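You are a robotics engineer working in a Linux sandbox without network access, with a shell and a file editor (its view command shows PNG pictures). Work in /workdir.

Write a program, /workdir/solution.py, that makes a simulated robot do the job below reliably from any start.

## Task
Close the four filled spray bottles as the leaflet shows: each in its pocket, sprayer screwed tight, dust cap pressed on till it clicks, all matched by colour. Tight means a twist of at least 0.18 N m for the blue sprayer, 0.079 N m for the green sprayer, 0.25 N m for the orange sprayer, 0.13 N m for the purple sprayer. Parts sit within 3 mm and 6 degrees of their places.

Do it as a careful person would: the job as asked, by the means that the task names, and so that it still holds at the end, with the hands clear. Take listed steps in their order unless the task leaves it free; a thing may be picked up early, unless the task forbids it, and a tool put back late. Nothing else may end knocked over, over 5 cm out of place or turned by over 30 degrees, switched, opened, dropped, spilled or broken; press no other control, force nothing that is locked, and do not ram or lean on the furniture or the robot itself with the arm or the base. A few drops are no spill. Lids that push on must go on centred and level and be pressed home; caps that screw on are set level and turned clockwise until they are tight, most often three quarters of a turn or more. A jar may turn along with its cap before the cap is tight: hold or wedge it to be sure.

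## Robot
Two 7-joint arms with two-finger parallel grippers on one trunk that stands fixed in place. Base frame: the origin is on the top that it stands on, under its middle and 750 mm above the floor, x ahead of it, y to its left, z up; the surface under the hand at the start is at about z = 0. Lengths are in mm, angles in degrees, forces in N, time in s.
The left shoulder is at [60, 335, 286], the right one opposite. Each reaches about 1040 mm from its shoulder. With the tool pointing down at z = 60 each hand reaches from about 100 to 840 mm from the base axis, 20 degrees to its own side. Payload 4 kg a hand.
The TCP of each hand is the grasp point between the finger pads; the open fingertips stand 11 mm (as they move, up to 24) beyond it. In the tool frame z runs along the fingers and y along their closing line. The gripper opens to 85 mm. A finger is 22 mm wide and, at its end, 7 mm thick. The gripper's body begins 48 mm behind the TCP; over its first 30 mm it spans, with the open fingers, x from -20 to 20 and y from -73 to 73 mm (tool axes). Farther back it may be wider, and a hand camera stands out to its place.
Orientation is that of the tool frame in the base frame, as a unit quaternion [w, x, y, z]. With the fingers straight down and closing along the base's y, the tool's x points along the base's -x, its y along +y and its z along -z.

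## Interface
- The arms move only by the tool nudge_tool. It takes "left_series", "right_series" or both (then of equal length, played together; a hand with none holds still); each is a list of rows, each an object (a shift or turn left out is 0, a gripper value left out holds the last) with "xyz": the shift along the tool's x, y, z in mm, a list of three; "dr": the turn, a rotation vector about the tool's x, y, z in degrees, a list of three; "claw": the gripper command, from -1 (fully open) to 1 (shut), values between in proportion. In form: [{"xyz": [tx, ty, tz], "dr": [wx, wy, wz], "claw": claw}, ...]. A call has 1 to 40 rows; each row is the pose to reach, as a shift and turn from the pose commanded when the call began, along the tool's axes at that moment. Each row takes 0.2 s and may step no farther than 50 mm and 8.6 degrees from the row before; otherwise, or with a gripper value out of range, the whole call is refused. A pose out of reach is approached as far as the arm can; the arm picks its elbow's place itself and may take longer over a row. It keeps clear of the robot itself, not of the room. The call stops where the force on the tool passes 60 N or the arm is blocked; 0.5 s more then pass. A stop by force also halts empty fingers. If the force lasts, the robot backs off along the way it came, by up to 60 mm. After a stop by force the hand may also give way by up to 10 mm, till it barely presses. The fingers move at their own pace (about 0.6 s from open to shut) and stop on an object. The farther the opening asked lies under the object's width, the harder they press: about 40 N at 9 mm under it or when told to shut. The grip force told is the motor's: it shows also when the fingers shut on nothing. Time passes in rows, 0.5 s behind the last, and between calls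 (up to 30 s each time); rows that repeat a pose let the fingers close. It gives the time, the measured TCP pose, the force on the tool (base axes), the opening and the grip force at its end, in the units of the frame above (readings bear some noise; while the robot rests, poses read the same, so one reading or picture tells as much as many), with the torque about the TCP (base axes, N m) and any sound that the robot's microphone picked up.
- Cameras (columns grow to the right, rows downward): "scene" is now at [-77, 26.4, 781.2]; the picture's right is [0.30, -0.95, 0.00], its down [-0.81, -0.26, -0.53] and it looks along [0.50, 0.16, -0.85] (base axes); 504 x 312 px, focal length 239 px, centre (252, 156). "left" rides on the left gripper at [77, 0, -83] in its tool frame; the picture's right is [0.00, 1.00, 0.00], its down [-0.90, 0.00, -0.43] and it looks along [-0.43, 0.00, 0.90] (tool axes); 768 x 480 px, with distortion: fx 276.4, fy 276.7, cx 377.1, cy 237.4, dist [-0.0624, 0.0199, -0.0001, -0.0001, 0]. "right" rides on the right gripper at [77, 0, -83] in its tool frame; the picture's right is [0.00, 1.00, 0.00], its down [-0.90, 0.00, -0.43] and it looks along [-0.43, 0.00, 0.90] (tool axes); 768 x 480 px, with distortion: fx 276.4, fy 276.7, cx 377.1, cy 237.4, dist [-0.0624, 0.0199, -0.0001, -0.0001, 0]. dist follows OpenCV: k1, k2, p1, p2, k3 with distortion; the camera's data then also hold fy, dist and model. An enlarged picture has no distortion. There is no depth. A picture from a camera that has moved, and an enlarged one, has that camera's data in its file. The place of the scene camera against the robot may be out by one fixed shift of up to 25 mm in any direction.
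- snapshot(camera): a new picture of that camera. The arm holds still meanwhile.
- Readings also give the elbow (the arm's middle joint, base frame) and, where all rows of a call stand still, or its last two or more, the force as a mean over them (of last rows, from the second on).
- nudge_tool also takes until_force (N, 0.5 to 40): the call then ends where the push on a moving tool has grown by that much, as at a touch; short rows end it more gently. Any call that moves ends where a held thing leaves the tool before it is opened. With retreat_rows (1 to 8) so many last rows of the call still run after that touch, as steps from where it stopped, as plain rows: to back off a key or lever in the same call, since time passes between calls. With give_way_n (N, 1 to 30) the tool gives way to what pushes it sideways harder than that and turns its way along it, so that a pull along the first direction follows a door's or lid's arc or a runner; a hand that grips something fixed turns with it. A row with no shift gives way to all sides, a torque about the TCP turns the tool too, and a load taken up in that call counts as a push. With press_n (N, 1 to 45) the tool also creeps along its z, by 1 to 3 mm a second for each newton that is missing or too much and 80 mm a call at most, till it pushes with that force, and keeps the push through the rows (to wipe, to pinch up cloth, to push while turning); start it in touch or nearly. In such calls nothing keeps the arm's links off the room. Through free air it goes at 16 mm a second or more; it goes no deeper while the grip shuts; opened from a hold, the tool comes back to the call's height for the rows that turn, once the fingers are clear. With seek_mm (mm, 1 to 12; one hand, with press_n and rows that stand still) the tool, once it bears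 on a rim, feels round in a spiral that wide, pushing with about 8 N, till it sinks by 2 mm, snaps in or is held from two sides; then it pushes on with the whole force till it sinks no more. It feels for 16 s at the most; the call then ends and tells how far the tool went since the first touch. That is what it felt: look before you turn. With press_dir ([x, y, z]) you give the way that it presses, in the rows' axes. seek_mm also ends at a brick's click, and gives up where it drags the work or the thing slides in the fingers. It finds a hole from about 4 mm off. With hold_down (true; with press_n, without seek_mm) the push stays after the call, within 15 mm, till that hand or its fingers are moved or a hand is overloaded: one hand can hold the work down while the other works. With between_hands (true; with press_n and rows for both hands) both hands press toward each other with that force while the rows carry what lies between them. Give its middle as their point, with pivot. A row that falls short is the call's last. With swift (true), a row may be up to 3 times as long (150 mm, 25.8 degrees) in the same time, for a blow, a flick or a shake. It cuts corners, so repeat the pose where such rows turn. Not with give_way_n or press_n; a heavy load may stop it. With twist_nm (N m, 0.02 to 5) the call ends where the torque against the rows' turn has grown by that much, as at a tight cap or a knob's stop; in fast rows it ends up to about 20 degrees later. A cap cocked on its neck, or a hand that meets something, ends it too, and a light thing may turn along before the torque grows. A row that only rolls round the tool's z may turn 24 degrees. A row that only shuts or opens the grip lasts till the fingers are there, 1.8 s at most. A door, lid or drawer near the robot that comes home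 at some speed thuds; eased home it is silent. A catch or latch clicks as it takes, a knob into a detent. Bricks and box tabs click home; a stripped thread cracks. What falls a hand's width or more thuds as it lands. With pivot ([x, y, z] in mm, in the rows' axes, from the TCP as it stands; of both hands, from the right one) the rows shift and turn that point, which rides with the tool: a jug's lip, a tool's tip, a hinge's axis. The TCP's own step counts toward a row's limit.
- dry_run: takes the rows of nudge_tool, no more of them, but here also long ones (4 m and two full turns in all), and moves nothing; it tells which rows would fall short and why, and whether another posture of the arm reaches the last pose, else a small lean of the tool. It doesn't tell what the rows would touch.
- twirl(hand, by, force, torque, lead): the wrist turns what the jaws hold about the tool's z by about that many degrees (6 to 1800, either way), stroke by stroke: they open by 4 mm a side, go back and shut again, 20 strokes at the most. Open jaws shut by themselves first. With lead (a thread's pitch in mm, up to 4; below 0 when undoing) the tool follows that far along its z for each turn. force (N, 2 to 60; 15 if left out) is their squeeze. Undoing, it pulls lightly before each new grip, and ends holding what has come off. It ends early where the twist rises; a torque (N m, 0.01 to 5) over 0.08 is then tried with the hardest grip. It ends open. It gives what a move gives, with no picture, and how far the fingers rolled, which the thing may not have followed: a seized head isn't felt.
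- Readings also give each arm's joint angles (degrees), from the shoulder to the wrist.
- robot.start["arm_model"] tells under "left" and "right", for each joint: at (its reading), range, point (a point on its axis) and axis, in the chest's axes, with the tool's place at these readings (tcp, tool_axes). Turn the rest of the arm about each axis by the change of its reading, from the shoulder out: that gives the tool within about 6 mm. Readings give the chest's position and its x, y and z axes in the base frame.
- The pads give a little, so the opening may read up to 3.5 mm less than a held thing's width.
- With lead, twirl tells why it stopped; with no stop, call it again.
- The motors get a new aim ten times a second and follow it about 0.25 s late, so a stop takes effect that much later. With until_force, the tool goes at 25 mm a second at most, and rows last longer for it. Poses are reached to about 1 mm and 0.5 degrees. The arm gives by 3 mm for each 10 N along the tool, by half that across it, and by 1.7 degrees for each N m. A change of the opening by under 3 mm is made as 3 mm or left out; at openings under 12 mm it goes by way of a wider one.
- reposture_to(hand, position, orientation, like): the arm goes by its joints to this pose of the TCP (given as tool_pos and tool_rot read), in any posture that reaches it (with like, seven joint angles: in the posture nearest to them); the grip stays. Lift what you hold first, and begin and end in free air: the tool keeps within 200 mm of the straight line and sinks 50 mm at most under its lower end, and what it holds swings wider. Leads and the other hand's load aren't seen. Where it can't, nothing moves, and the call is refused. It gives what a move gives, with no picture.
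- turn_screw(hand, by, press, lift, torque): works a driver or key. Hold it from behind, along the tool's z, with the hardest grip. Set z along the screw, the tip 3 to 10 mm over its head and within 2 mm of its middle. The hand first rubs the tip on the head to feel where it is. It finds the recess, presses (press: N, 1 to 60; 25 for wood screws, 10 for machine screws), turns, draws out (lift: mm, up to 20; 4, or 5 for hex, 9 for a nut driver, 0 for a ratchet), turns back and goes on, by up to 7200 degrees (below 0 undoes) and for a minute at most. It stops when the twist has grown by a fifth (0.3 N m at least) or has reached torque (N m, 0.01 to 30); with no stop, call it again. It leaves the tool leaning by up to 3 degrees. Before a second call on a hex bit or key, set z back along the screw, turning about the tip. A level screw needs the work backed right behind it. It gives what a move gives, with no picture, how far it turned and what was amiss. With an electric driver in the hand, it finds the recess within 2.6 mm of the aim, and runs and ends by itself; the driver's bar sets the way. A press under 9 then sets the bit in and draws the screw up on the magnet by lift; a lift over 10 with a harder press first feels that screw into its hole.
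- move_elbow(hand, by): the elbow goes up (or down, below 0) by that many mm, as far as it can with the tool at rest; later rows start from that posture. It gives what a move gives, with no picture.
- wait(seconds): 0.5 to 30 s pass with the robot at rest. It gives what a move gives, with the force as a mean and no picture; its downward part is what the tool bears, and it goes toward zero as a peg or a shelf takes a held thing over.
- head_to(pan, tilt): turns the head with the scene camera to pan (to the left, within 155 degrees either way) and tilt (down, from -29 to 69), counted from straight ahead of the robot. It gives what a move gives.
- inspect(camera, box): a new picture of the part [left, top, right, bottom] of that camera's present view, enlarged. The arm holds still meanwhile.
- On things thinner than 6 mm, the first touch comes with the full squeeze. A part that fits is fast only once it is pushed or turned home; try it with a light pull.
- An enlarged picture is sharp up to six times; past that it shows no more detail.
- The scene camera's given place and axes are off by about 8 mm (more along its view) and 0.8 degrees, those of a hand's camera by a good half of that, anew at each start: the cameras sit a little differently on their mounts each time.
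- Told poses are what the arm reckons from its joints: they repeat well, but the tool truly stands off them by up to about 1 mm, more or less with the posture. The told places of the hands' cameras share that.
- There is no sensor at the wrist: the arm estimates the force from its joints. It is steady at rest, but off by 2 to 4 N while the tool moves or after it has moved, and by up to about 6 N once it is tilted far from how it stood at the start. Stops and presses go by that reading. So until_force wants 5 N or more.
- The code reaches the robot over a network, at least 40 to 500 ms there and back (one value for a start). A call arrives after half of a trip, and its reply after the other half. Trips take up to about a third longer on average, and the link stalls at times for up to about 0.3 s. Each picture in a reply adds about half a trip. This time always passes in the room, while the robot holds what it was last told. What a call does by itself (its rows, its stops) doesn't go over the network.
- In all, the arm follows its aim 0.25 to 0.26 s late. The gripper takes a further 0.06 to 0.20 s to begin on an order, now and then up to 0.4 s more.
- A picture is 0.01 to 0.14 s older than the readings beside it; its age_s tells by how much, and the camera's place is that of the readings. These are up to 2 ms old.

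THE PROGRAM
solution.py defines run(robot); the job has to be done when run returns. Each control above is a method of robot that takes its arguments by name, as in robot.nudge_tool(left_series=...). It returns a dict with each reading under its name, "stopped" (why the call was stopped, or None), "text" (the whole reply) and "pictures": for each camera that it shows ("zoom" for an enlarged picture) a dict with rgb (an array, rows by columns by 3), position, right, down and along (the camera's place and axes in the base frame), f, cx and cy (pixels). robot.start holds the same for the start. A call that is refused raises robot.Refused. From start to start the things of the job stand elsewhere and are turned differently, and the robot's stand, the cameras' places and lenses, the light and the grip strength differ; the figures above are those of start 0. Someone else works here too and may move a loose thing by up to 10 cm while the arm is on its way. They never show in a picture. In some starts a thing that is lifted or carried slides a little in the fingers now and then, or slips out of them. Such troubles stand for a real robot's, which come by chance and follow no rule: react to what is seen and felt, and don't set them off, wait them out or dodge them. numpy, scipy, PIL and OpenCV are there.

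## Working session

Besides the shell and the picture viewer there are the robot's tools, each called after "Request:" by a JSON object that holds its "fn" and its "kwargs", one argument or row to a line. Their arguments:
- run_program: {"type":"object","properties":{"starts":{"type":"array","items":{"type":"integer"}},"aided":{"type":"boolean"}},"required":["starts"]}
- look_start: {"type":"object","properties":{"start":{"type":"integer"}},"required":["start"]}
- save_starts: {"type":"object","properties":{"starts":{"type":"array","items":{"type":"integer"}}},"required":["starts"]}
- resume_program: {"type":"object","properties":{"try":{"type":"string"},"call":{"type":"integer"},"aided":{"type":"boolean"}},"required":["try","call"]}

Start 0 reads:
time: 0.0
left_tool_pos: [385.6, 494.1, 370.0]
left_tool_rot: [0.0, -0.001, 1.0, 0.0]
left_force: [0.0, 0.0, 0.0]
left_wrist_torque: [0.0, 0.0, 0.0]
left_grip_width: 85.3
left_gripper_force: 0.0
left_joint angles: [5.1, 7.3, 37.5, 88.3, -4.5, 85.9, -147.6]
left_elbow: [117.9, 332.1, 702.9]
right_tool_pos: [373.0, 51.6, 268.5]
right_tool_rot: [0.0, 0.0, 1.0, 0.0]
right_force: [0.0, 0.0, 0.0]
right_wrist_torque: [0.0, 0.0, 0.0]
right_grip_width: 85.3
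right_gripper_force: 0.1
right_joint angles: [51.5, 26.8, 1.6, 78.5, -0.7, 74.6, 130.2]
right_elbow: [183.0, -185.1, 661.0]
chest position: [-0.1, -0.1, 285.8]
chest axes: [[1.0, 0.0, 0.0], [0.0, 1.0, 0.0], [0.0, 0.0, 1.0]]
head pan, tilt: [17.7, 58.3]
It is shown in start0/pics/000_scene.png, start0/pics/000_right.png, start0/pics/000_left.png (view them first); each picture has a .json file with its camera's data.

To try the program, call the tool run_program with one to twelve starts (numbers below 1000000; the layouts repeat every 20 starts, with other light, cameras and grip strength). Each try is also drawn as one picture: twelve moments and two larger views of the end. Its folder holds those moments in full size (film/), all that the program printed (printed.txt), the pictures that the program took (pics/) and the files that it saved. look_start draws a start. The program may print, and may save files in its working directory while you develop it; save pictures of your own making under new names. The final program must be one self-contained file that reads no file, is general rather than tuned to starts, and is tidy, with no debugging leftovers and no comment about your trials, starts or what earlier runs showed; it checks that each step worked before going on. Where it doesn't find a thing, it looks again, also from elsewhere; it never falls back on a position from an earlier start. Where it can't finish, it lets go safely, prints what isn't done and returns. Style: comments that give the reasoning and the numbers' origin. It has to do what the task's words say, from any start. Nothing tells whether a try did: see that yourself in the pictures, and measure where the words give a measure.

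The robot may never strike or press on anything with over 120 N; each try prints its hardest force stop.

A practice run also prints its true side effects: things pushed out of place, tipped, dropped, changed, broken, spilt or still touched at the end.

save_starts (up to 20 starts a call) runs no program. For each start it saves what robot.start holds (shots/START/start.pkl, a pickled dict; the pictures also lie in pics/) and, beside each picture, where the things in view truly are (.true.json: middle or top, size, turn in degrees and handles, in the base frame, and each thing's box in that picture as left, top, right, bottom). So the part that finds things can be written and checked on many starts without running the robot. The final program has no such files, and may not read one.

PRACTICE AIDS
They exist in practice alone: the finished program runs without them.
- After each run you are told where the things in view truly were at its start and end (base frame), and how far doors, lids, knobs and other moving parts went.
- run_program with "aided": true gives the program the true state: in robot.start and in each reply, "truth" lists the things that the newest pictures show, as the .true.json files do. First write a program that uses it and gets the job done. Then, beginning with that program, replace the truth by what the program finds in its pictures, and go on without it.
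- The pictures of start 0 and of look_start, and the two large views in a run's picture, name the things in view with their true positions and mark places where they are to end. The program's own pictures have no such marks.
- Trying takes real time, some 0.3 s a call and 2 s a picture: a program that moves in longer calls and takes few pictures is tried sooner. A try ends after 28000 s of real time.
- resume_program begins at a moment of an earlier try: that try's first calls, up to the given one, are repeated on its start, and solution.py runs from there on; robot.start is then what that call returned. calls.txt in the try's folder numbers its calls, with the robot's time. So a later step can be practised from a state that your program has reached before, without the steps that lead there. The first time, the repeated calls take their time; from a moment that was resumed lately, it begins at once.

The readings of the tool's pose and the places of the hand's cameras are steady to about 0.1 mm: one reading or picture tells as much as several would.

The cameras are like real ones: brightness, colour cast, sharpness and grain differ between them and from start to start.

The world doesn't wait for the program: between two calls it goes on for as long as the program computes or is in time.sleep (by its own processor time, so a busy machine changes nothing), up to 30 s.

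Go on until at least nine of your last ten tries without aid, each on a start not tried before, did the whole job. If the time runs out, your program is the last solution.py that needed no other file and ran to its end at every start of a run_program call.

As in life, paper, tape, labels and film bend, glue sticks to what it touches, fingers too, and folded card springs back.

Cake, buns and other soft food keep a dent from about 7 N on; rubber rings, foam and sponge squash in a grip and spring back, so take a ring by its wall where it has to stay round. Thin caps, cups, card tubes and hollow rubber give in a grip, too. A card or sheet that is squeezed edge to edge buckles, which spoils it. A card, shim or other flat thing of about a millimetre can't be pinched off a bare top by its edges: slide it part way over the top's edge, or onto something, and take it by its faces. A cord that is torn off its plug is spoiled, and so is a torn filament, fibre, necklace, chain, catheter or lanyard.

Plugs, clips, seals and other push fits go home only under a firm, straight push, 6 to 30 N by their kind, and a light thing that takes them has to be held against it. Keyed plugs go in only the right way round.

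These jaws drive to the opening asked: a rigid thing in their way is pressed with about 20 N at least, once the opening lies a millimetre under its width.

```bash
cd /workdir; ls -laR . | head -60; nproc; free -g; python3 -V; pip list 2>/dev/null | head -50
```

```text
.:
total 16
drwxr-xr-x  4 agent agent 4096 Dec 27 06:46 .
drwxr-xr-x 22 root  root  4096 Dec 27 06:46 ..
drwxr-xr-x  2 agent agent 4096 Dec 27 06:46 pics
drwxr-xr-x  3 agent agent 4096 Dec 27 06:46 start0

./pics:
total 8
drwxr-xr-x 2 agent agent 4096 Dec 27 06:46 .
drwxr-xr-x 4 agent agent 4096 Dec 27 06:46 ..

./start0:
total 12
drwxr-xr-x 3 agent agent 4096 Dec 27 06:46 .
drwxr-xr-x 4 agent agent 4096 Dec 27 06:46 ..
drwxr-xr-x 2 agent agent 4096 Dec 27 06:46 pics

./start0/pics:
total 1188
drwxr-xr-x 2 agent agent   4096 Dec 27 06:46 .
drwxr-xr-x 3 agent agent   4096 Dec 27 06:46 ..
-rw-r--r-- 1 agent agent    274 Jan  1  1970 000_left.json
-rw-r--r-- 1 agent agent 436568 Jan  1  1970 000_left.png
-rw-r--r-- 1 agent agent    268 Jan  1  1970 000_right.json
-rw-r--r-- 1 agent agent 487151 Jan  1  1970 000_right.png
-rw-r--r-- 1 agent agent    193 Jan  1  1970 000_scene.json
-rw-r--r-- 1 agent agent 268164 Jan  1  1970 000_scene.png
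2
               total        used        free      shared  buff/cache   available
Mem:               3           0           3           0           0           3
Swap:              0           0           0
Python 3.13.15
```

View /workdir/start0/pics/000_scene.png

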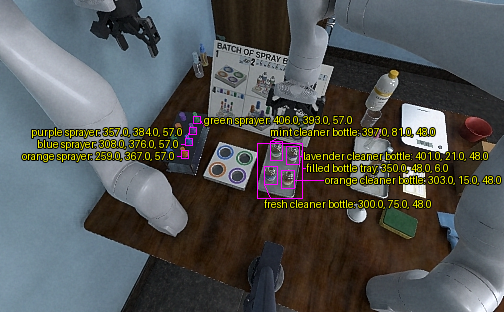

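View /workdir/start0/pics/000_right.png

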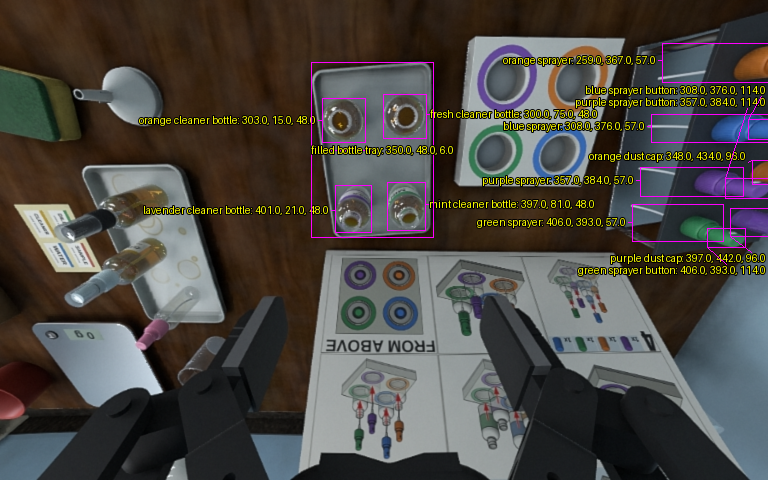

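View /workdir/start0/pics/000_left.png

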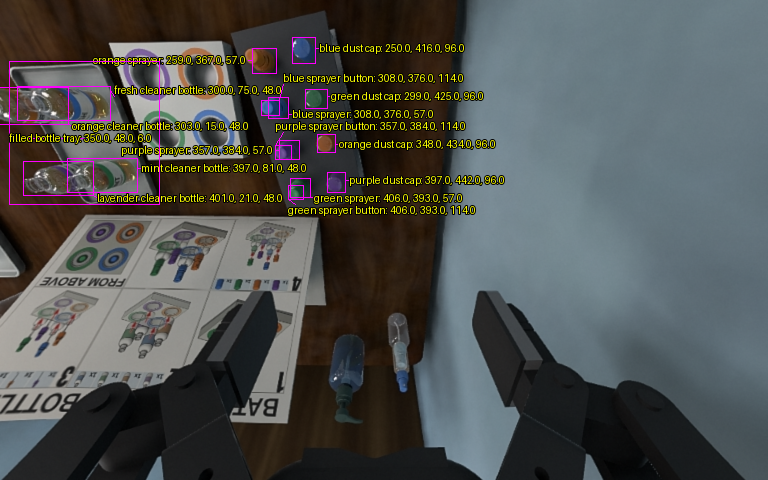

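Request:
{"fn": "save_starts", "kwargs": {
  "starts": [0,1,2,3,4,5,6,7,8,9,10,11,12,13,14,15,16,17,18,19]
}}

```text
shots/0: start.pkl, pics/000_scene.true.json, pics/000_right.true.json, pics/000_left.true.json
shots/1: start.pkl, pics/000_scene.true.json, pics/000_right.true.json, pics/000_left.true.json
shots/2: start.pkl, pics/000_scene.true.json, pics/000_right.true.json, pics/000_left.true.json
shots/3: start.pkl, pics/000_scene.true.json, pics/000_right.true.json, pics/000_left.true.json
shots/4: start.pkl, pics/000_scene.true.json, pics/000_right.true.json, pics/000_left.true.json
shots/5: start.pkl, pics/000_scene.true.json, pics/000_right.true.json, pics/000_left.true.json
shots/6: start.pkl, pics/000_scene.true.json, pics/000_right.true.json, pics/000_left.true.json
shots/7: start.pkl, pics/000_scene.true.json, pics/000_right.true.json, pics/000_left.true.json
shots/8: start.pkl, pics/000_scene.true.json, pics/000_right.true.json, pics/000_left.true.json
shots/9: start.pkl, pics/000_scene.true.json, pics/000_right.true.json, pics/000_left.true.json
shots/10: start.pkl, pics/000_scene.true.json, pics/000_right.true.json, pics/000_left.true.json
shots/11: start.pkl, pics/000_scene.true.json, pics/000_right.true.json, pics/000_left.true.json
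shots/12: start.pkl, pics/000_scene.true.json, pics/000_right.true.json, pics/000_left.true.json
shots/13: start.pkl, pics/000_scene.true.json, pics/000_right.true.json, pics/000_left.true.json
shots/14: start.pkl, pics/000_scene.true.json, pics/000_right.true.json, pics/000_left.true.json
shots/15: start.pkl, pics/000_scene.true.json, pics/000_right.true.json, pics/000_left.true.json
shots/16: start.pkl, pics/000_scene.true.json, pics/000_right.true.json, pics/000_left.true.json
shots/17: start.pkl, pics/000_scene.true.json, pics/000_right.true.json, pics/000_left.true.json
shots/18: start.pkl, pics/000_scene.true.json, pics/000_right.true.json, pics/000_left.true.json
shots/19: start.pkl, pics/000_scene.true.json, pics/000_right.true.json, pics/000_left.true.json
```

```bash
cd /workdir; cat start0/pics/*.json; python3 -c "
import numpy, scipy, cv2, PIL; print(numpy.__version__, scipy.__version__, cv2.__version__, PIL.__version__)"; python3 -c "import matplotlib; print(matplotlib.__version__)"; python3 -c "import sklearn"; python3 -c "import torch"; which gcc g++
```

```text
{"position": [308.7, 493.8, 452.5], "right": [-0.0015, 1.0, -0.0009], "down": [0.9025, 0.0018, 0.4308], "along": [0.4308, -0.0001, -0.9025], "f": 276.4, "cx": 377.1, "cy": 237.4, "fy": 276.7, "dist": [-0.0624, 0.0199, -0.0001, -0.0001, 0], "model": "radial", "age_s": 0.044}{"position": [295.9, 52.2, 350.9], "right": [-0.0009, 1.0, -0.0], "down": [0.902, 0.0007, 0.4316], "along": [0.4316, 0.0003, -0.9021], "f": 276.4, "cx": 377.1, "cy": 237.4, "fy": 276.7, "dist": [-0.0624, 0.0199, -0.0001, -0.0001, 0], "model": "radial", "age_s": 0.049}{"position": [-77.0, 26.4, 781.2], "right": [0.3033, -0.9529, 0.0], "down": [-0.811, -0.2581, -0.5251], "along": [0.5004, 0.1593, -0.8511], "f": 239.0, "cx": 252.0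, "cy": 156.0, "age_s": 0.044}2.3.5 1.16.1 4.12.0 12.3.0Traceback (most recent call last):
  File "<string>", line 1, in <module>
    import matplotlib; print(matplotlib.__version__)
    ^^^^^^^^^^^^^^^^^
ModuleNotFoundError: No module named 'matplotlib'
Traceback (most recent call last):
  File "<string>", line 1, in <module>
    import sklearn
ModuleNotFoundError: No module named 'sklearn'
Traceback (most recent call last):
  File "<string>", line 1, in <module>
    import torch
ModuleNotFoundError: No module named 'torch'
which: no gcc in (/usr/local/sbin:/usr/local/bin:/usr/sbin:/usr/bin:/sbin:/bin)
which: no g++ in (/usr/local/sbin:/usr/local/bin:/usr/sbin:/usr/bin:/sbin:/bin)
```

```bash
cd /workdir; ls -R shots/0; for f in shots/0/pics/*.true.json; do echo $f; cat $f; echo; done; python3 -c "
import pickle
d=pickle.load(open('shots/0/start.pkl','rb'))
for k,v in d.items():
    if k=='pictures':
        for c,p in v.items(): print(c,{a:(b if a!='rgb' else b.shape) for a,b in p.items()})
    else: print(k,repr(v))
"
```

```text
shots/0:
pics
start.pkl

shots/0/pics:
000_left.json
000_left.png
000_left.true.json
000_right.json
000_right.png
000_right.true.json
000_scene.json
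000_scene.png
000_scene.true.json
shots/0/pics/000_left.true.json
{"time_s": 0.0, "things": [{"name": "fresh cleaner bottle", "centre": [300.0, 75.0, 48.0], "size": [39.0, 39.0, 88.0], "yaw": 4.0, "tilt": 0, "foot_top_z": [4.0, 93.0], "box": [17, 86, 110, 120]}, {"name": "mint cleaner bottle", "centre": [397.0, 81.0, 48.0], "size": [39.0, 39.0, 88.0], "yaw": 44.0, "tilt": 0, "foot_top_z": [4.0, 93.0], "box": [67, 158, 137, 192]}, {"name": "orange cleaner bottle", "centre": [303.0, 15.0, 48.0], "size": [39.0, 39.0, 88.0], "yaw": 84.0, "tilt": 0, "foot_top_z": [4.0, 93.0], "box": [-23, 87, 68, 124]}, {"name": "lavender cleaner bottle", "centre": [401.0, 21.0, 48.0], "size": [39.0, 39.0, 88.0], "yaw": 124.0, "tilt": 0, "foot_top_z": [4.0, 93.0], "box": [23, 161, 93, 195]}, {"name": "blue sprayer", "centre": [308.0, 376.0, 57.0], "size": [22.0, 22.0, 95.0], "yaw": -80.0, "tilt": 0, "foot_top_z": [10.0, 105.0], "box": [268, 97, 288, 118]}, {"name": "blue dust cap", "centre": [250.0, 416.0, 96.0], "size": [20.0, 20.0, 28.0], "yaw": 10.0, "tilt": 0, "foot_top_z": [82.0, 110.0], "box": [292, 37, 315, 63]}, {"name": "green sprayer", "centre": [406.0, 393.0, 57.0], "size": [22.0, 22.0, 95.0], "yaw": -80.0, "tilt": 0, "foot_top_z": [10.0, 105.0], "box": [290, 178, 310, 197]}, {"name": "green dust cap", "centre": [299.0, 425.0, 96.0], "size": [20.0, 20.0, 28.0], "yaw": 10.0, "tilt": 0, "foot_top_z": [82.0, 110.0], "box": [305, 89, 327, 108]}, {"name": "orange sprayer", "centre": [259.0, 367.0, 57.0], "size": [22.0, 22.0, 95.0], "yaw": -80.0, "tilt": 0, "foot_top_z": [10.0, 105.0], "box": [252, 48, 276, 73]}, {"name": "orange dust cap", "centre": [348.0, 434.0, 96.0], "size": [20.0, 20.0, 28.0], "yaw": 10.0, "tilt": 0, "foot_top_z": [82.0, 110.0], "box": [317, 134, 335, 152]}, {"name":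 "purple sprayer", "centre": [357.0, 384.0, 57.0], "size": [22.0, 22.0, 95.0], "yaw": -80.0, "tilt": 0, "foot_top_z": [10.0, 105.0], "box": [279, 140, 299, 159]}, {"name": "purple dust cap", "centre": [397.0, 442.0, 96.0], "size": [20.0, 20.0, 28.0], "yaw": 10.0, "tilt": 0, "foot_top_z": [82.0, 110.0], "box": [327, 172, 345, 192]}, {"name": "filled bottle tray", "centre": [350.0, 48.0, 6.0], "size": [130.0, 200.0, 12.0], "yaw": -86.0, "tilt": 0, "foot_top_z": [0.0, 12.0], "box": [9, 61, 159, 204]}, {"name": "green sprayer button", "centre": [406.0, 393.0, 114.0], "handles": [[406.0, 393.0, 123.0]], "moves": "slides", "axis": [0.0, 0.0, -1.0], "now": -0.0, "shut_open": [0.0, 6.0], "box": [288, 185, 303, 199]}, {"name": "purple sprayer button", "centre": [357.0, 384.0, 114.0], "handles": [[357.0, 384.0, 123.0]], "moves": "slides", "axis": [0.0, 0.0, -1.0], "now": -0.0, "shut_open": [0.0, 6.0], "box": [275, 145, 291, 159]}, {"name": "blue sprayer button", "centre": [308.0, 376.0, 114.0], "handles": [[308.0, 376.0, 123.0]], "moves": "slides", "axis": [0.0, 0.0, -1.0], "now": -0.0, "shut_open": [0.0, 6.0], "box": [261, 100, 279, 115]}]}
shots/0/pics/000_right.true.json
{"time_s": 0.0, "things": [{"name": "fresh cleaner bottle", "centre": [300.0, 75.0, 48.0], "size": [39.0, 39.0, 88.0], "yaw": 4.0, "tilt": 0, "foot_top_z": [4.0, 93.0], "box": [383, 94, 426, 138]}, {"name": "mint cleaner bottle", "centre": [397.0, 81.0, 48.0], "size": [39.0, 39.0, 88.0], "yaw": 44.0, "tilt": 0, "foot_top_z": [4.0, 93.0], "box": [387, 182, 425, 230]}, {"name": "orange cleaner bottle", "centre": [303.0, 15.0, 48.0], "size": [39.0, 39.0, 88.0], "yaw": 84.0, "tilt": 0, "foot_top_z": [4.0, 93.0], "box": [322, 98, 365, 142]}, {"name": "lavender cleaner bottle", "centre": [401.0, 21.0, 48.0], "size":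 [39.0, 39.0, 88.0], "yaw": 124.0, "tilt": 0, "foot_top_z": [4.0, 93.0], "box": [335, 185, 371, 232]}, {"name": "blue sprayer", "centre": [308.0, 376.0, 57.0], "size": [22.0, 22.0, 95.0], "yaw": -80.0, "tilt": 0, "foot_top_z": [10.0, 105.0], "box": [651, 114, 770, 142]}, {"name": "blue dust cap", "centre": [250.0, 416.0, 96.0], "size": [20.0, 20.0, 28.0], "yaw": 10.0, "tilt": 0, "foot_top_z": [82.0, 110.0]}, {"name": "green sprayer", "centre": [406.0, 393.0, 57.0], "size": [22.0, 22.0, 95.0], "yaw": -80.0, "tilt": 0, "foot_top_z": [10.0, 105.0], "box": [632, 204, 723, 241]}, {"name": "green dust cap", "centre": [299.0, 425.0, 96.0], "size": [20.0, 20.0, 28.0], "yaw": 10.0, "tilt": 0, "foot_top_z": [82.0, 110.0]}, {"name": "orange sprayer", "centre": [259.0, 367.0, 57.0], "size": [22.0, 22.0, 95.0], "yaw": -80.0, "tilt": 0, "foot_top_z": [10.0, 105.0], "box": [662, 43, 780, 82]}, {"name": "orange dust cap", "centre": [348.0, 434.0, 96.0], "size": [20.0, 20.0, 28.0], "yaw": 10.0, "tilt": 0, "foot_top_z": [82.0, 110.0], "box": [752, 160, 774, 184]}, {"name": "purple sprayer", "centre": [357.0, 384.0, 57.0], "size": [22.0, 22.0, 95.0], "yaw": -80.0, "tilt": 0, "foot_top_z": [10.0, 105.0], "box": [640, 167, 743, 196]}, {"name": "purple dust cap", "centre": [397.0, 442.0, 96.0], "size": [20.0, 20.0, 28.0], "yaw": 10.0, "tilt": 0, "foot_top_z": [82.0, 110.0], "box": [730, 208, 773, 236]}, {"name": "filled bottle tray", "centre": [350.0, 48.0, 6.0], "size": [130.0, 200.0, 12.0], "yaw": -86.0, "tilt": 0, "foot_top_z": [0.0, 12.0], "box": [311, 62, 433, 237]}, {"name": "green sprayer button", "centre": [406.0, 393.0, 114.0], "handles": [[406.0, 393.0, 123.0]], "moves": "slides", "axis": [0.0, 0.0, -1.0], "now": -0.0, "shut_open": [0.0, 6.0], "box": [707, 228, 745, 247]}, {"name":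 "purple sprayer button", "centre": [357.0, 384.0, 114.0], "handles": [[357.0, 384.0, 123.0]], "moves": "slides", "axis": [0.0, 0.0, -1.0], "now": -0.0, "shut_open": [0.0, 6.0], "box": [725, 178, 770, 198]}, {"name": "blue sprayer button", "centre": [308.0, 376.0, 114.0], "handles": [[308.0, 376.0, 123.0]], "moves": "slides", "axis": [0.0, 0.0, -1.0], "now": -0.0, "shut_open": [0.0, 6.0], "box": [748, 119, 775, 139]}]}
shots/0/pics/000_scene.true.json
{"time_s": 0.0, "things": [{"name": "fresh cleaner bottle", "centre": [300.0, 75.0, 48.0], "size": [39.0, 39.0, 88.0], "yaw": 4.0, "tilt": 0, "foot_top_z": [4.0, 93.0], "box": [264, 166, 277, 184]}, {"name": "mint cleaner bottle", "centre": [397.0, 81.0, 48.0], "size": [39.0, 39.0, 88.0], "yaw": 44.0, "tilt": 0, "foot_top_z": [4.0, 93.0], "box": [270, 141, 282, 160]}, {"name": "orange cleaner bottle", "centre": [303.0, 15.0, 48.0], "size": [39.0, 39.0, 88.0], "yaw": 84.0, "tilt": 0, "foot_top_z": [4.0, 93.0], "box": [281, 170, 294, 188]}, {"name": "lavender cleaner bottle", "centre": [401.0, 21.0, 48.0], "size": [39.0, 39.0, 88.0], "yaw": 124.0, "tilt": 0, "foot_top_z": [4.0, 93.0], "box": [286, 146, 299, 164]}, {"name": "blue sprayer", "centre": [308.0, 376.0, 57.0], "size": [22.0, 22.0, 95.0], "yaw": -80.0, "tilt": 0, "foot_top_z": [10.0, 105.0], "box": [185, 138, 192, 145]}, {"name": "blue dust cap", "centre": [250.0, 416.0, 96.0], "size": [20.0, 20.0, 28.0], "yaw": 10.0, "tilt": 0, "foot_top_z": [82.0, 110.0]}, {"name": "green sprayer", "centre": [406.0, 393.0, 57.0], "size": [22.0, 22.0, 95.0], "yaw": -80.0, "tilt": 0, "foot_top_z": [10.0, 105.0], "box": [193, 116, 200, 123]}, {"name": "green dust cap", "centre": [299.0, 425.0, 96.0], "size": [20.0, 20.0, 28.0], "yaw": 10.0, "tilt": 0, "foot_top_z": [82.0, 110.0]}, {"name":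 "orange sprayer", "centre": [259.0, 367.0, 57.0], "size": [22.0, 22.0, 95.0], "yaw": -80.0, "tilt": 0, "foot_top_z": [10.0, 105.0], "box": [181, 150, 188, 158]}, {"name": "orange dust cap", "centre": [348.0, 434.0, 96.0], "size": [20.0, 20.0, 28.0], "yaw": 10.0, "tilt": 0, "foot_top_z": [82.0, 110.0]}, {"name": "purple sprayer", "centre": [357.0, 384.0, 57.0], "size": [22.0, 22.0, 95.0], "yaw": -80.0, "tilt": 0, "foot_top_z": [10.0, 105.0], "box": [189, 127, 196, 134]}, {"name": "purple dust cap", "centre": [397.0, 442.0, 96.0], "size": [20.0, 20.0, 28.0], "yaw": 10.0, "tilt": 0, "foot_top_z": [82.0, 110.0]}, {"name": "filled bottle tray", "centre": [350.0, 48.0, 6.0], "size": [130.0, 200.0, 12.0], "yaw": -86.0, "tilt": 0, "foot_top_z": [0.0, 12.0], "box": [257, 143, 302, 198]}, {"name": "green sprayer button", "centre": [406.0, 393.0, 114.0], "handles": [[406.0, 393.0, 123.0]], "moves": "slides", "axis": [0.0, 0.0, -1.0], "now": -0.0, "shut_open": [0.0, 6.0]}, {"name": "purple sprayer button", "centre": [357.0, 384.0, 114.0], "handles": [[357.0, 384.0, 123.0]], "moves": "slides", "axis": [0.0, 0.0, -1.0], "now": -0.0, "shut_open": [0.0, 6.0]}, {"name": "blue sprayer button", "centre": [308.0, 376.0, 114.0], "handles": [[308.0, 376.0, 123.0]], "moves": "slides", "axis": [0.0, 0.0, -1.0], "now": -0.0, "shut_open": [0.0, 6.0]}]}
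stopped None
text 'time: 0.0\nleft_tool_pos: [385.6, 494.1, 370.0]\nleft_tool_rot: [0.0, -0.001, 1.0, 0.0]\nleft_force: [0.0, 0.0, 0.0]\nleft_wrist_torque: [0.0, 0.0, 0.0]\nleft_grip_width: 85.3\nleft_gripper_force: 0.0\nleft_joint angles: [5.1, 7.3, 37.5, 88.3, -4.5, 85.9, -147.6]\nleft_elbow: [117.9, 332.1, 702.9]\nright_tool_pos: [373.0, 51.6, 268.5]\nright_tool_rot: [0.0, 0.0, 1.0, 0.0]\nright_force: [0.0, 0.0, 0.0]\nright_wrist_torque: [0.0, 0.0, 0.0]\nright_grip_width: 85.3\nright_gripper_force: 0.1\nright_joint angles: [51.5, 26.8, 1.6, 78.5, -0.7, 74.6, 130.2]\nright_elbow: [183.0, -185.1, 661.0]\nchest position: [-0.1, -0.1, 285.8]\nchest axes: [[1.0, 0.0, 0.0], [0.0, 1.0, 0.0], [0.0, 0.0, 1.0]]\nhead pan, tilt: [17.7, 58.3]'
time 0.0
left_tool_pos [385.6, 494.1, 370.0]
left_tool_rot [0.0, -0.001, 1.0, 0.0]
left_force [0.0, 0.0, 0.0]
left_wrist_torque [0.0, 0.0, 0.0]
left_grip_width 85.3
left_gripper_force 0.0
left_joint angles [5.1, 7.3, 37.5, 88.3, -4.5, 85.9, -147.6]
left_elbow [117.9, 332.1, 702.9]
right_tool_pos [373.0, 51.6, 268.5]
right_tool_rot [0.0, 0.0, 1.0, 0.0]
right_force [0.0, 0.0, 0.0]
right_wrist_torque [0.0, 0.0, 0.0]
right_grip_width 85.3
right_gripper_force 0.1
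right_joint angles [51.5, 26.8, 1.6, 78.5, -0.7, 74.6, 130.2]
right_elbow [183.0, -185.1, 661.0]
chest position [-0.1, -0.1, 285.8]
chest axes [[1.0, 0.0, 0.0], [0.0, 1.0, 0.0], [0.0, 0.0, 1.0]]
head pan, tilt [17.7, 58.3]
scene {'position': array([-77. ,  26.4, 781.2]), 'right': array([ 0.3033, -0.9529,  0.    ]), 'down': array([-0.811 , -0.2581, -0.5251]), 'along': array([ 0.5004,  0.1593, -0.8511]), 'f': 239.0, 'cx': 252.0, 'cy': 156.0, 'age_s': 0.044, 'rgb': (312, 504, 3)}
right {'position': array([295.9,  52.2, 350.9]), 'right': array([-9.e-04,  1.e+00, -0.e+00]), 'down': array([9.020e-01, 7.000e-04, 4.316e-01]), 'along': array([ 4.316e-01,  3.000e-04, -9.021e-01]), 'f': 276.4, 'cx': 377.1, 'cy': 237.4, 'fy': 276.7, 'dist': array([-0.0624,  0.0199, -0.0001, -0.0001,  0.    ]), 'model': 'radial', 'age_s': 0.049, 'rgb': (480, 768, 3)}
left {'position': array([308.7, 493.8, 452.5]), 'right': array([-1.5e-03,  1.0e+00, -9.0e-04]), 'down': array([0.9025, 0.0018, 0.4308]), 'along': array([ 4.308e-01, -1.000e-04, -9.025e-01]), 'f': 276.4, 'cx': 377.1, 'cy': 237.4, 'fy': 276.7, 'dist': array([-0.0624,  0.0199, -0.0001, -0.0001,  0.    ]), 'model': 'radial', 'age_s': 0.044, 'rgb': (480, 768, 3)}
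arm_model {'left': {'at': [5.09, 7.31, 37.49, 88.33, -4.48, 85.88, -147.56], 'range': [[-175.0, 175.0], [-126.0, 126.0], [-175.0, 175.0], [2.0, 145.0], [-175.0, 175.0], [-117.0, 117.0], [-175.0, 175.0]], 'point': [[60.0, 330.0, -128.3], [60.5, 335.4, 0.0], [87.7, 339.3, 208.7], [117.8, 331.6, 416.9], [296.5, 437.9, 401.4], [385.7, 494.5, 393.7], [385.8, 494.3, 226.3]], 'axis': [[0.0, 0.0, -1.0], [0.0887, 0.9961, 0.0], [0.1268, -0.0113, 0.9919], [-0.5309, 0.8439, 0.0775], [0.8412, 0.5358, -0.0721], [-0.5373, 0.8434, -0.0004], [0.0, -0.0005, -1.0]], 'slides': [False, False, False, False, False, False, False], 'tcp': [385.8, 494.2, 84.2], 'tool_axes': [[-1.0, -0.0009, 0.0], [-0.0009, 1.0, -0.0005], [0.0, -0.0005, -1.0]]}, 'right': {'at': [51.48, 26.82, 1.58, 78.54, -0.73, 74.6, 130.16], 'range': [[-175.0, 175.0], [-126.0, 126.0], [-175.0, 175.0], [2.0, 145.0], [-175.0, 175.0], [-117.0, 117.0], [-175.0, 175.0]], 'point': [[60.0, -330.0, -128.3], [64.2, -333.3, 0.0], [128.3, -263.1, 187.8], [182.5, -184.7, 375.5], [307.2, -26.9, 320.2], [372.9, 51.3, 292.2], [372.9, 51.5, 124.7]], 'axis': [[0.0, 0.0, 1.0], [-0.7824, 0.6228, 0.0], [-0.281, -0.353, -0.8925], [-0.7668, 0.6418, -0.0124], [-0.6215, -0.7374, 0.2646], [-0.7646, 0.6445, 0.0], [-0.0007, -0.0007, 1.0]], 'slides': [False, False, False, False, False, False, False], 'tcp': [373.0, 51.6, -17.3], 'tool_axes': [[-1.0, -0.0007, -0.0007], [-0.0007, 1.0, 0.0007], [0.0007, 0.0007, -1.0]]}}
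```

```bash
cd /workdir; cat > tl.py <<'E'
import pickle, json, glob, numpy as np
def truth(s):
    T={}
    for f in glob.glob(f'shots/{s}/pics/*.true.json'):
        for t in json.load(open(f))['things']:
            T[t['name']]=t
    return T
def start(s): return pickle.load(open(f'shots/{s}/start.pkl','rb'))
E
python3 -c "
from tl import *
for s in range(20):
    d=start(s);T=truth(s)
    print('---',s,d['left_tool_pos'],d['left_tool_rot'],d['right_tool_pos'],d['right_tool_rot'],d['chest position'],d['head pan, tilt'])
    print('   ',d['left_joint angles'],d['right_joint angles'])
    for n,t in sorted(T.items()):
        if 'button' in n: continue
        print('     ',n,t['centre'],t['size'],t['yaw'],t['foot_top_z'])
" > all_truth.txt; head -130 all_truth.txt; grep -- '---' all_truth.txt
python3 -c "
from tl import *
from PIL import Image
ims=[start(s)['pictures']['scene']['rgb'] for s in range(20)]
Image.fromarray(np.vstack([np.hstack(ims[i*4:i*4+4]) for i in range(5)])).save('pics/scenes.png')
"
```

```text
--- 0 [385.6, 494.1, 370.0] [0.0, -0.001, 1.0, 0.0] [373.0, 51.6, 268.5] [0.0, 0.0, 1.0, 0.0] [-0.1, -0.1, 285.8] [17.7, 58.3]
    [5.1, 7.3, 37.5, 88.3, -4.5, 85.9, -147.6] [51.5, 26.8, 1.6, 78.5, -0.7, 74.6, 130.2]
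      blue dust cap [250.0, 416.0, 96.0] [20.0, 20.0, 28.0] 10.0 [82.0, 110.0]
      blue sprayer [308.0, 376.0, 57.0] [22.0, 22.0, 95.0] -80.0 [10.0, 105.0]
      filled bottle tray [350.0, 48.0, 6.0] [130.0, 200.0, 12.0] -86.0 [0.0, 12.0]
      fresh cleaner bottle [300.0, 75.0, 48.0] [39.0, 39.0, 88.0] 4.0 [4.0, 93.0]
      green dust cap [299.0, 425.0, 96.0] [20.0, 20.0, 28.0] 10.0 [82.0, 110.0]
      green sprayer [406.0, 393.0, 57.0] [22.0, 22.0, 95.0] -80.0 [10.0, 105.0]
      lavender cleaner bottle [401.0, 21.0, 48.0] [39.0, 39.0, 88.0] 124.0 [4.0, 93.0]
      mint cleaner bottle [397.0, 81.0, 48.0] [39.0, 39.0, 88.0] 44.0 [4.0, 93.0]
      orange cleaner bottle [303.0, 15.0, 48.0] [39.0, 39.0, 88.0] 84.0 [4.0, 93.0]
      orange dust cap [348.0, 434.0, 96.0] [20.0, 20.0, 28.0] 10.0 [82.0, 110.0]
      orange sprayer [259.0, 367.0, 57.0] [22.0, 22.0, 95.0] -80.0 [10.0, 105.0]
      purple dust cap [397.0, 442.0, 96.0] [20.0, 20.0, 28.0] 10.0 [82.0, 110.0]
      purple sprayer [357.0, 384.0, 57.0] [22.0, 22.0, 95.0] -80.0 [10.0, 105.0]
--- 1 [499.6, 565.6, 273.6] [0.001, 0.0, 1.0, 0.001] [371.8, 56.1, 344.1] [-0.001, 0.0, 1.0, 0.001] [-0.1, 0.1, 285.8] [43.3, 59.3]
    [-7.9, 29.3, 33.9, 77.6, -16.2, 77.8, -138.2] [52.3, 25.6, 2.5, 66.6, -1.2, 87.8, 130.0]
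      blue sprayer [249.0, 453.0, 57.0] [22.0, 22.0, 95.0] -102.0 [10.0, 105.0]
      dust cap [660.0, 589.0, 108.0] [20.0, 20.0, 28.0] -102.0 [94.0, 122.0]
      fresh cleaner bottle [265.0, 120.0, 48.0] [39.0, 39.0, 88.0] -10.0 [4.0, 93.0]
--- 0 [385.6, 494.1, 370.0] [0.0, -0.001, 1.0, 0.0] [373.0, 51.6, 268.5] [0.0, 0.0, 1.0, 0.0] [-0.1, -0.1, 285.8] [17.7, 58.3]
--- 1 [499.6, 565.6, 273.6] [0.001, 0.0, 1.0, 0.001] [371.8, 56.1, 344.1] [-0.001, 0.0, 1.0, 0.001] [-0.1, 0.1, 285.8] [43.3, 59.3]Traceback (most recent call last):
  File "<string>", line 9, in <module>
    print('     ',n,t['centre'],t['size'],t['yaw'],t['foot_top_z'])
                                ~^^^^^^^^
KeyError: 'size'
```

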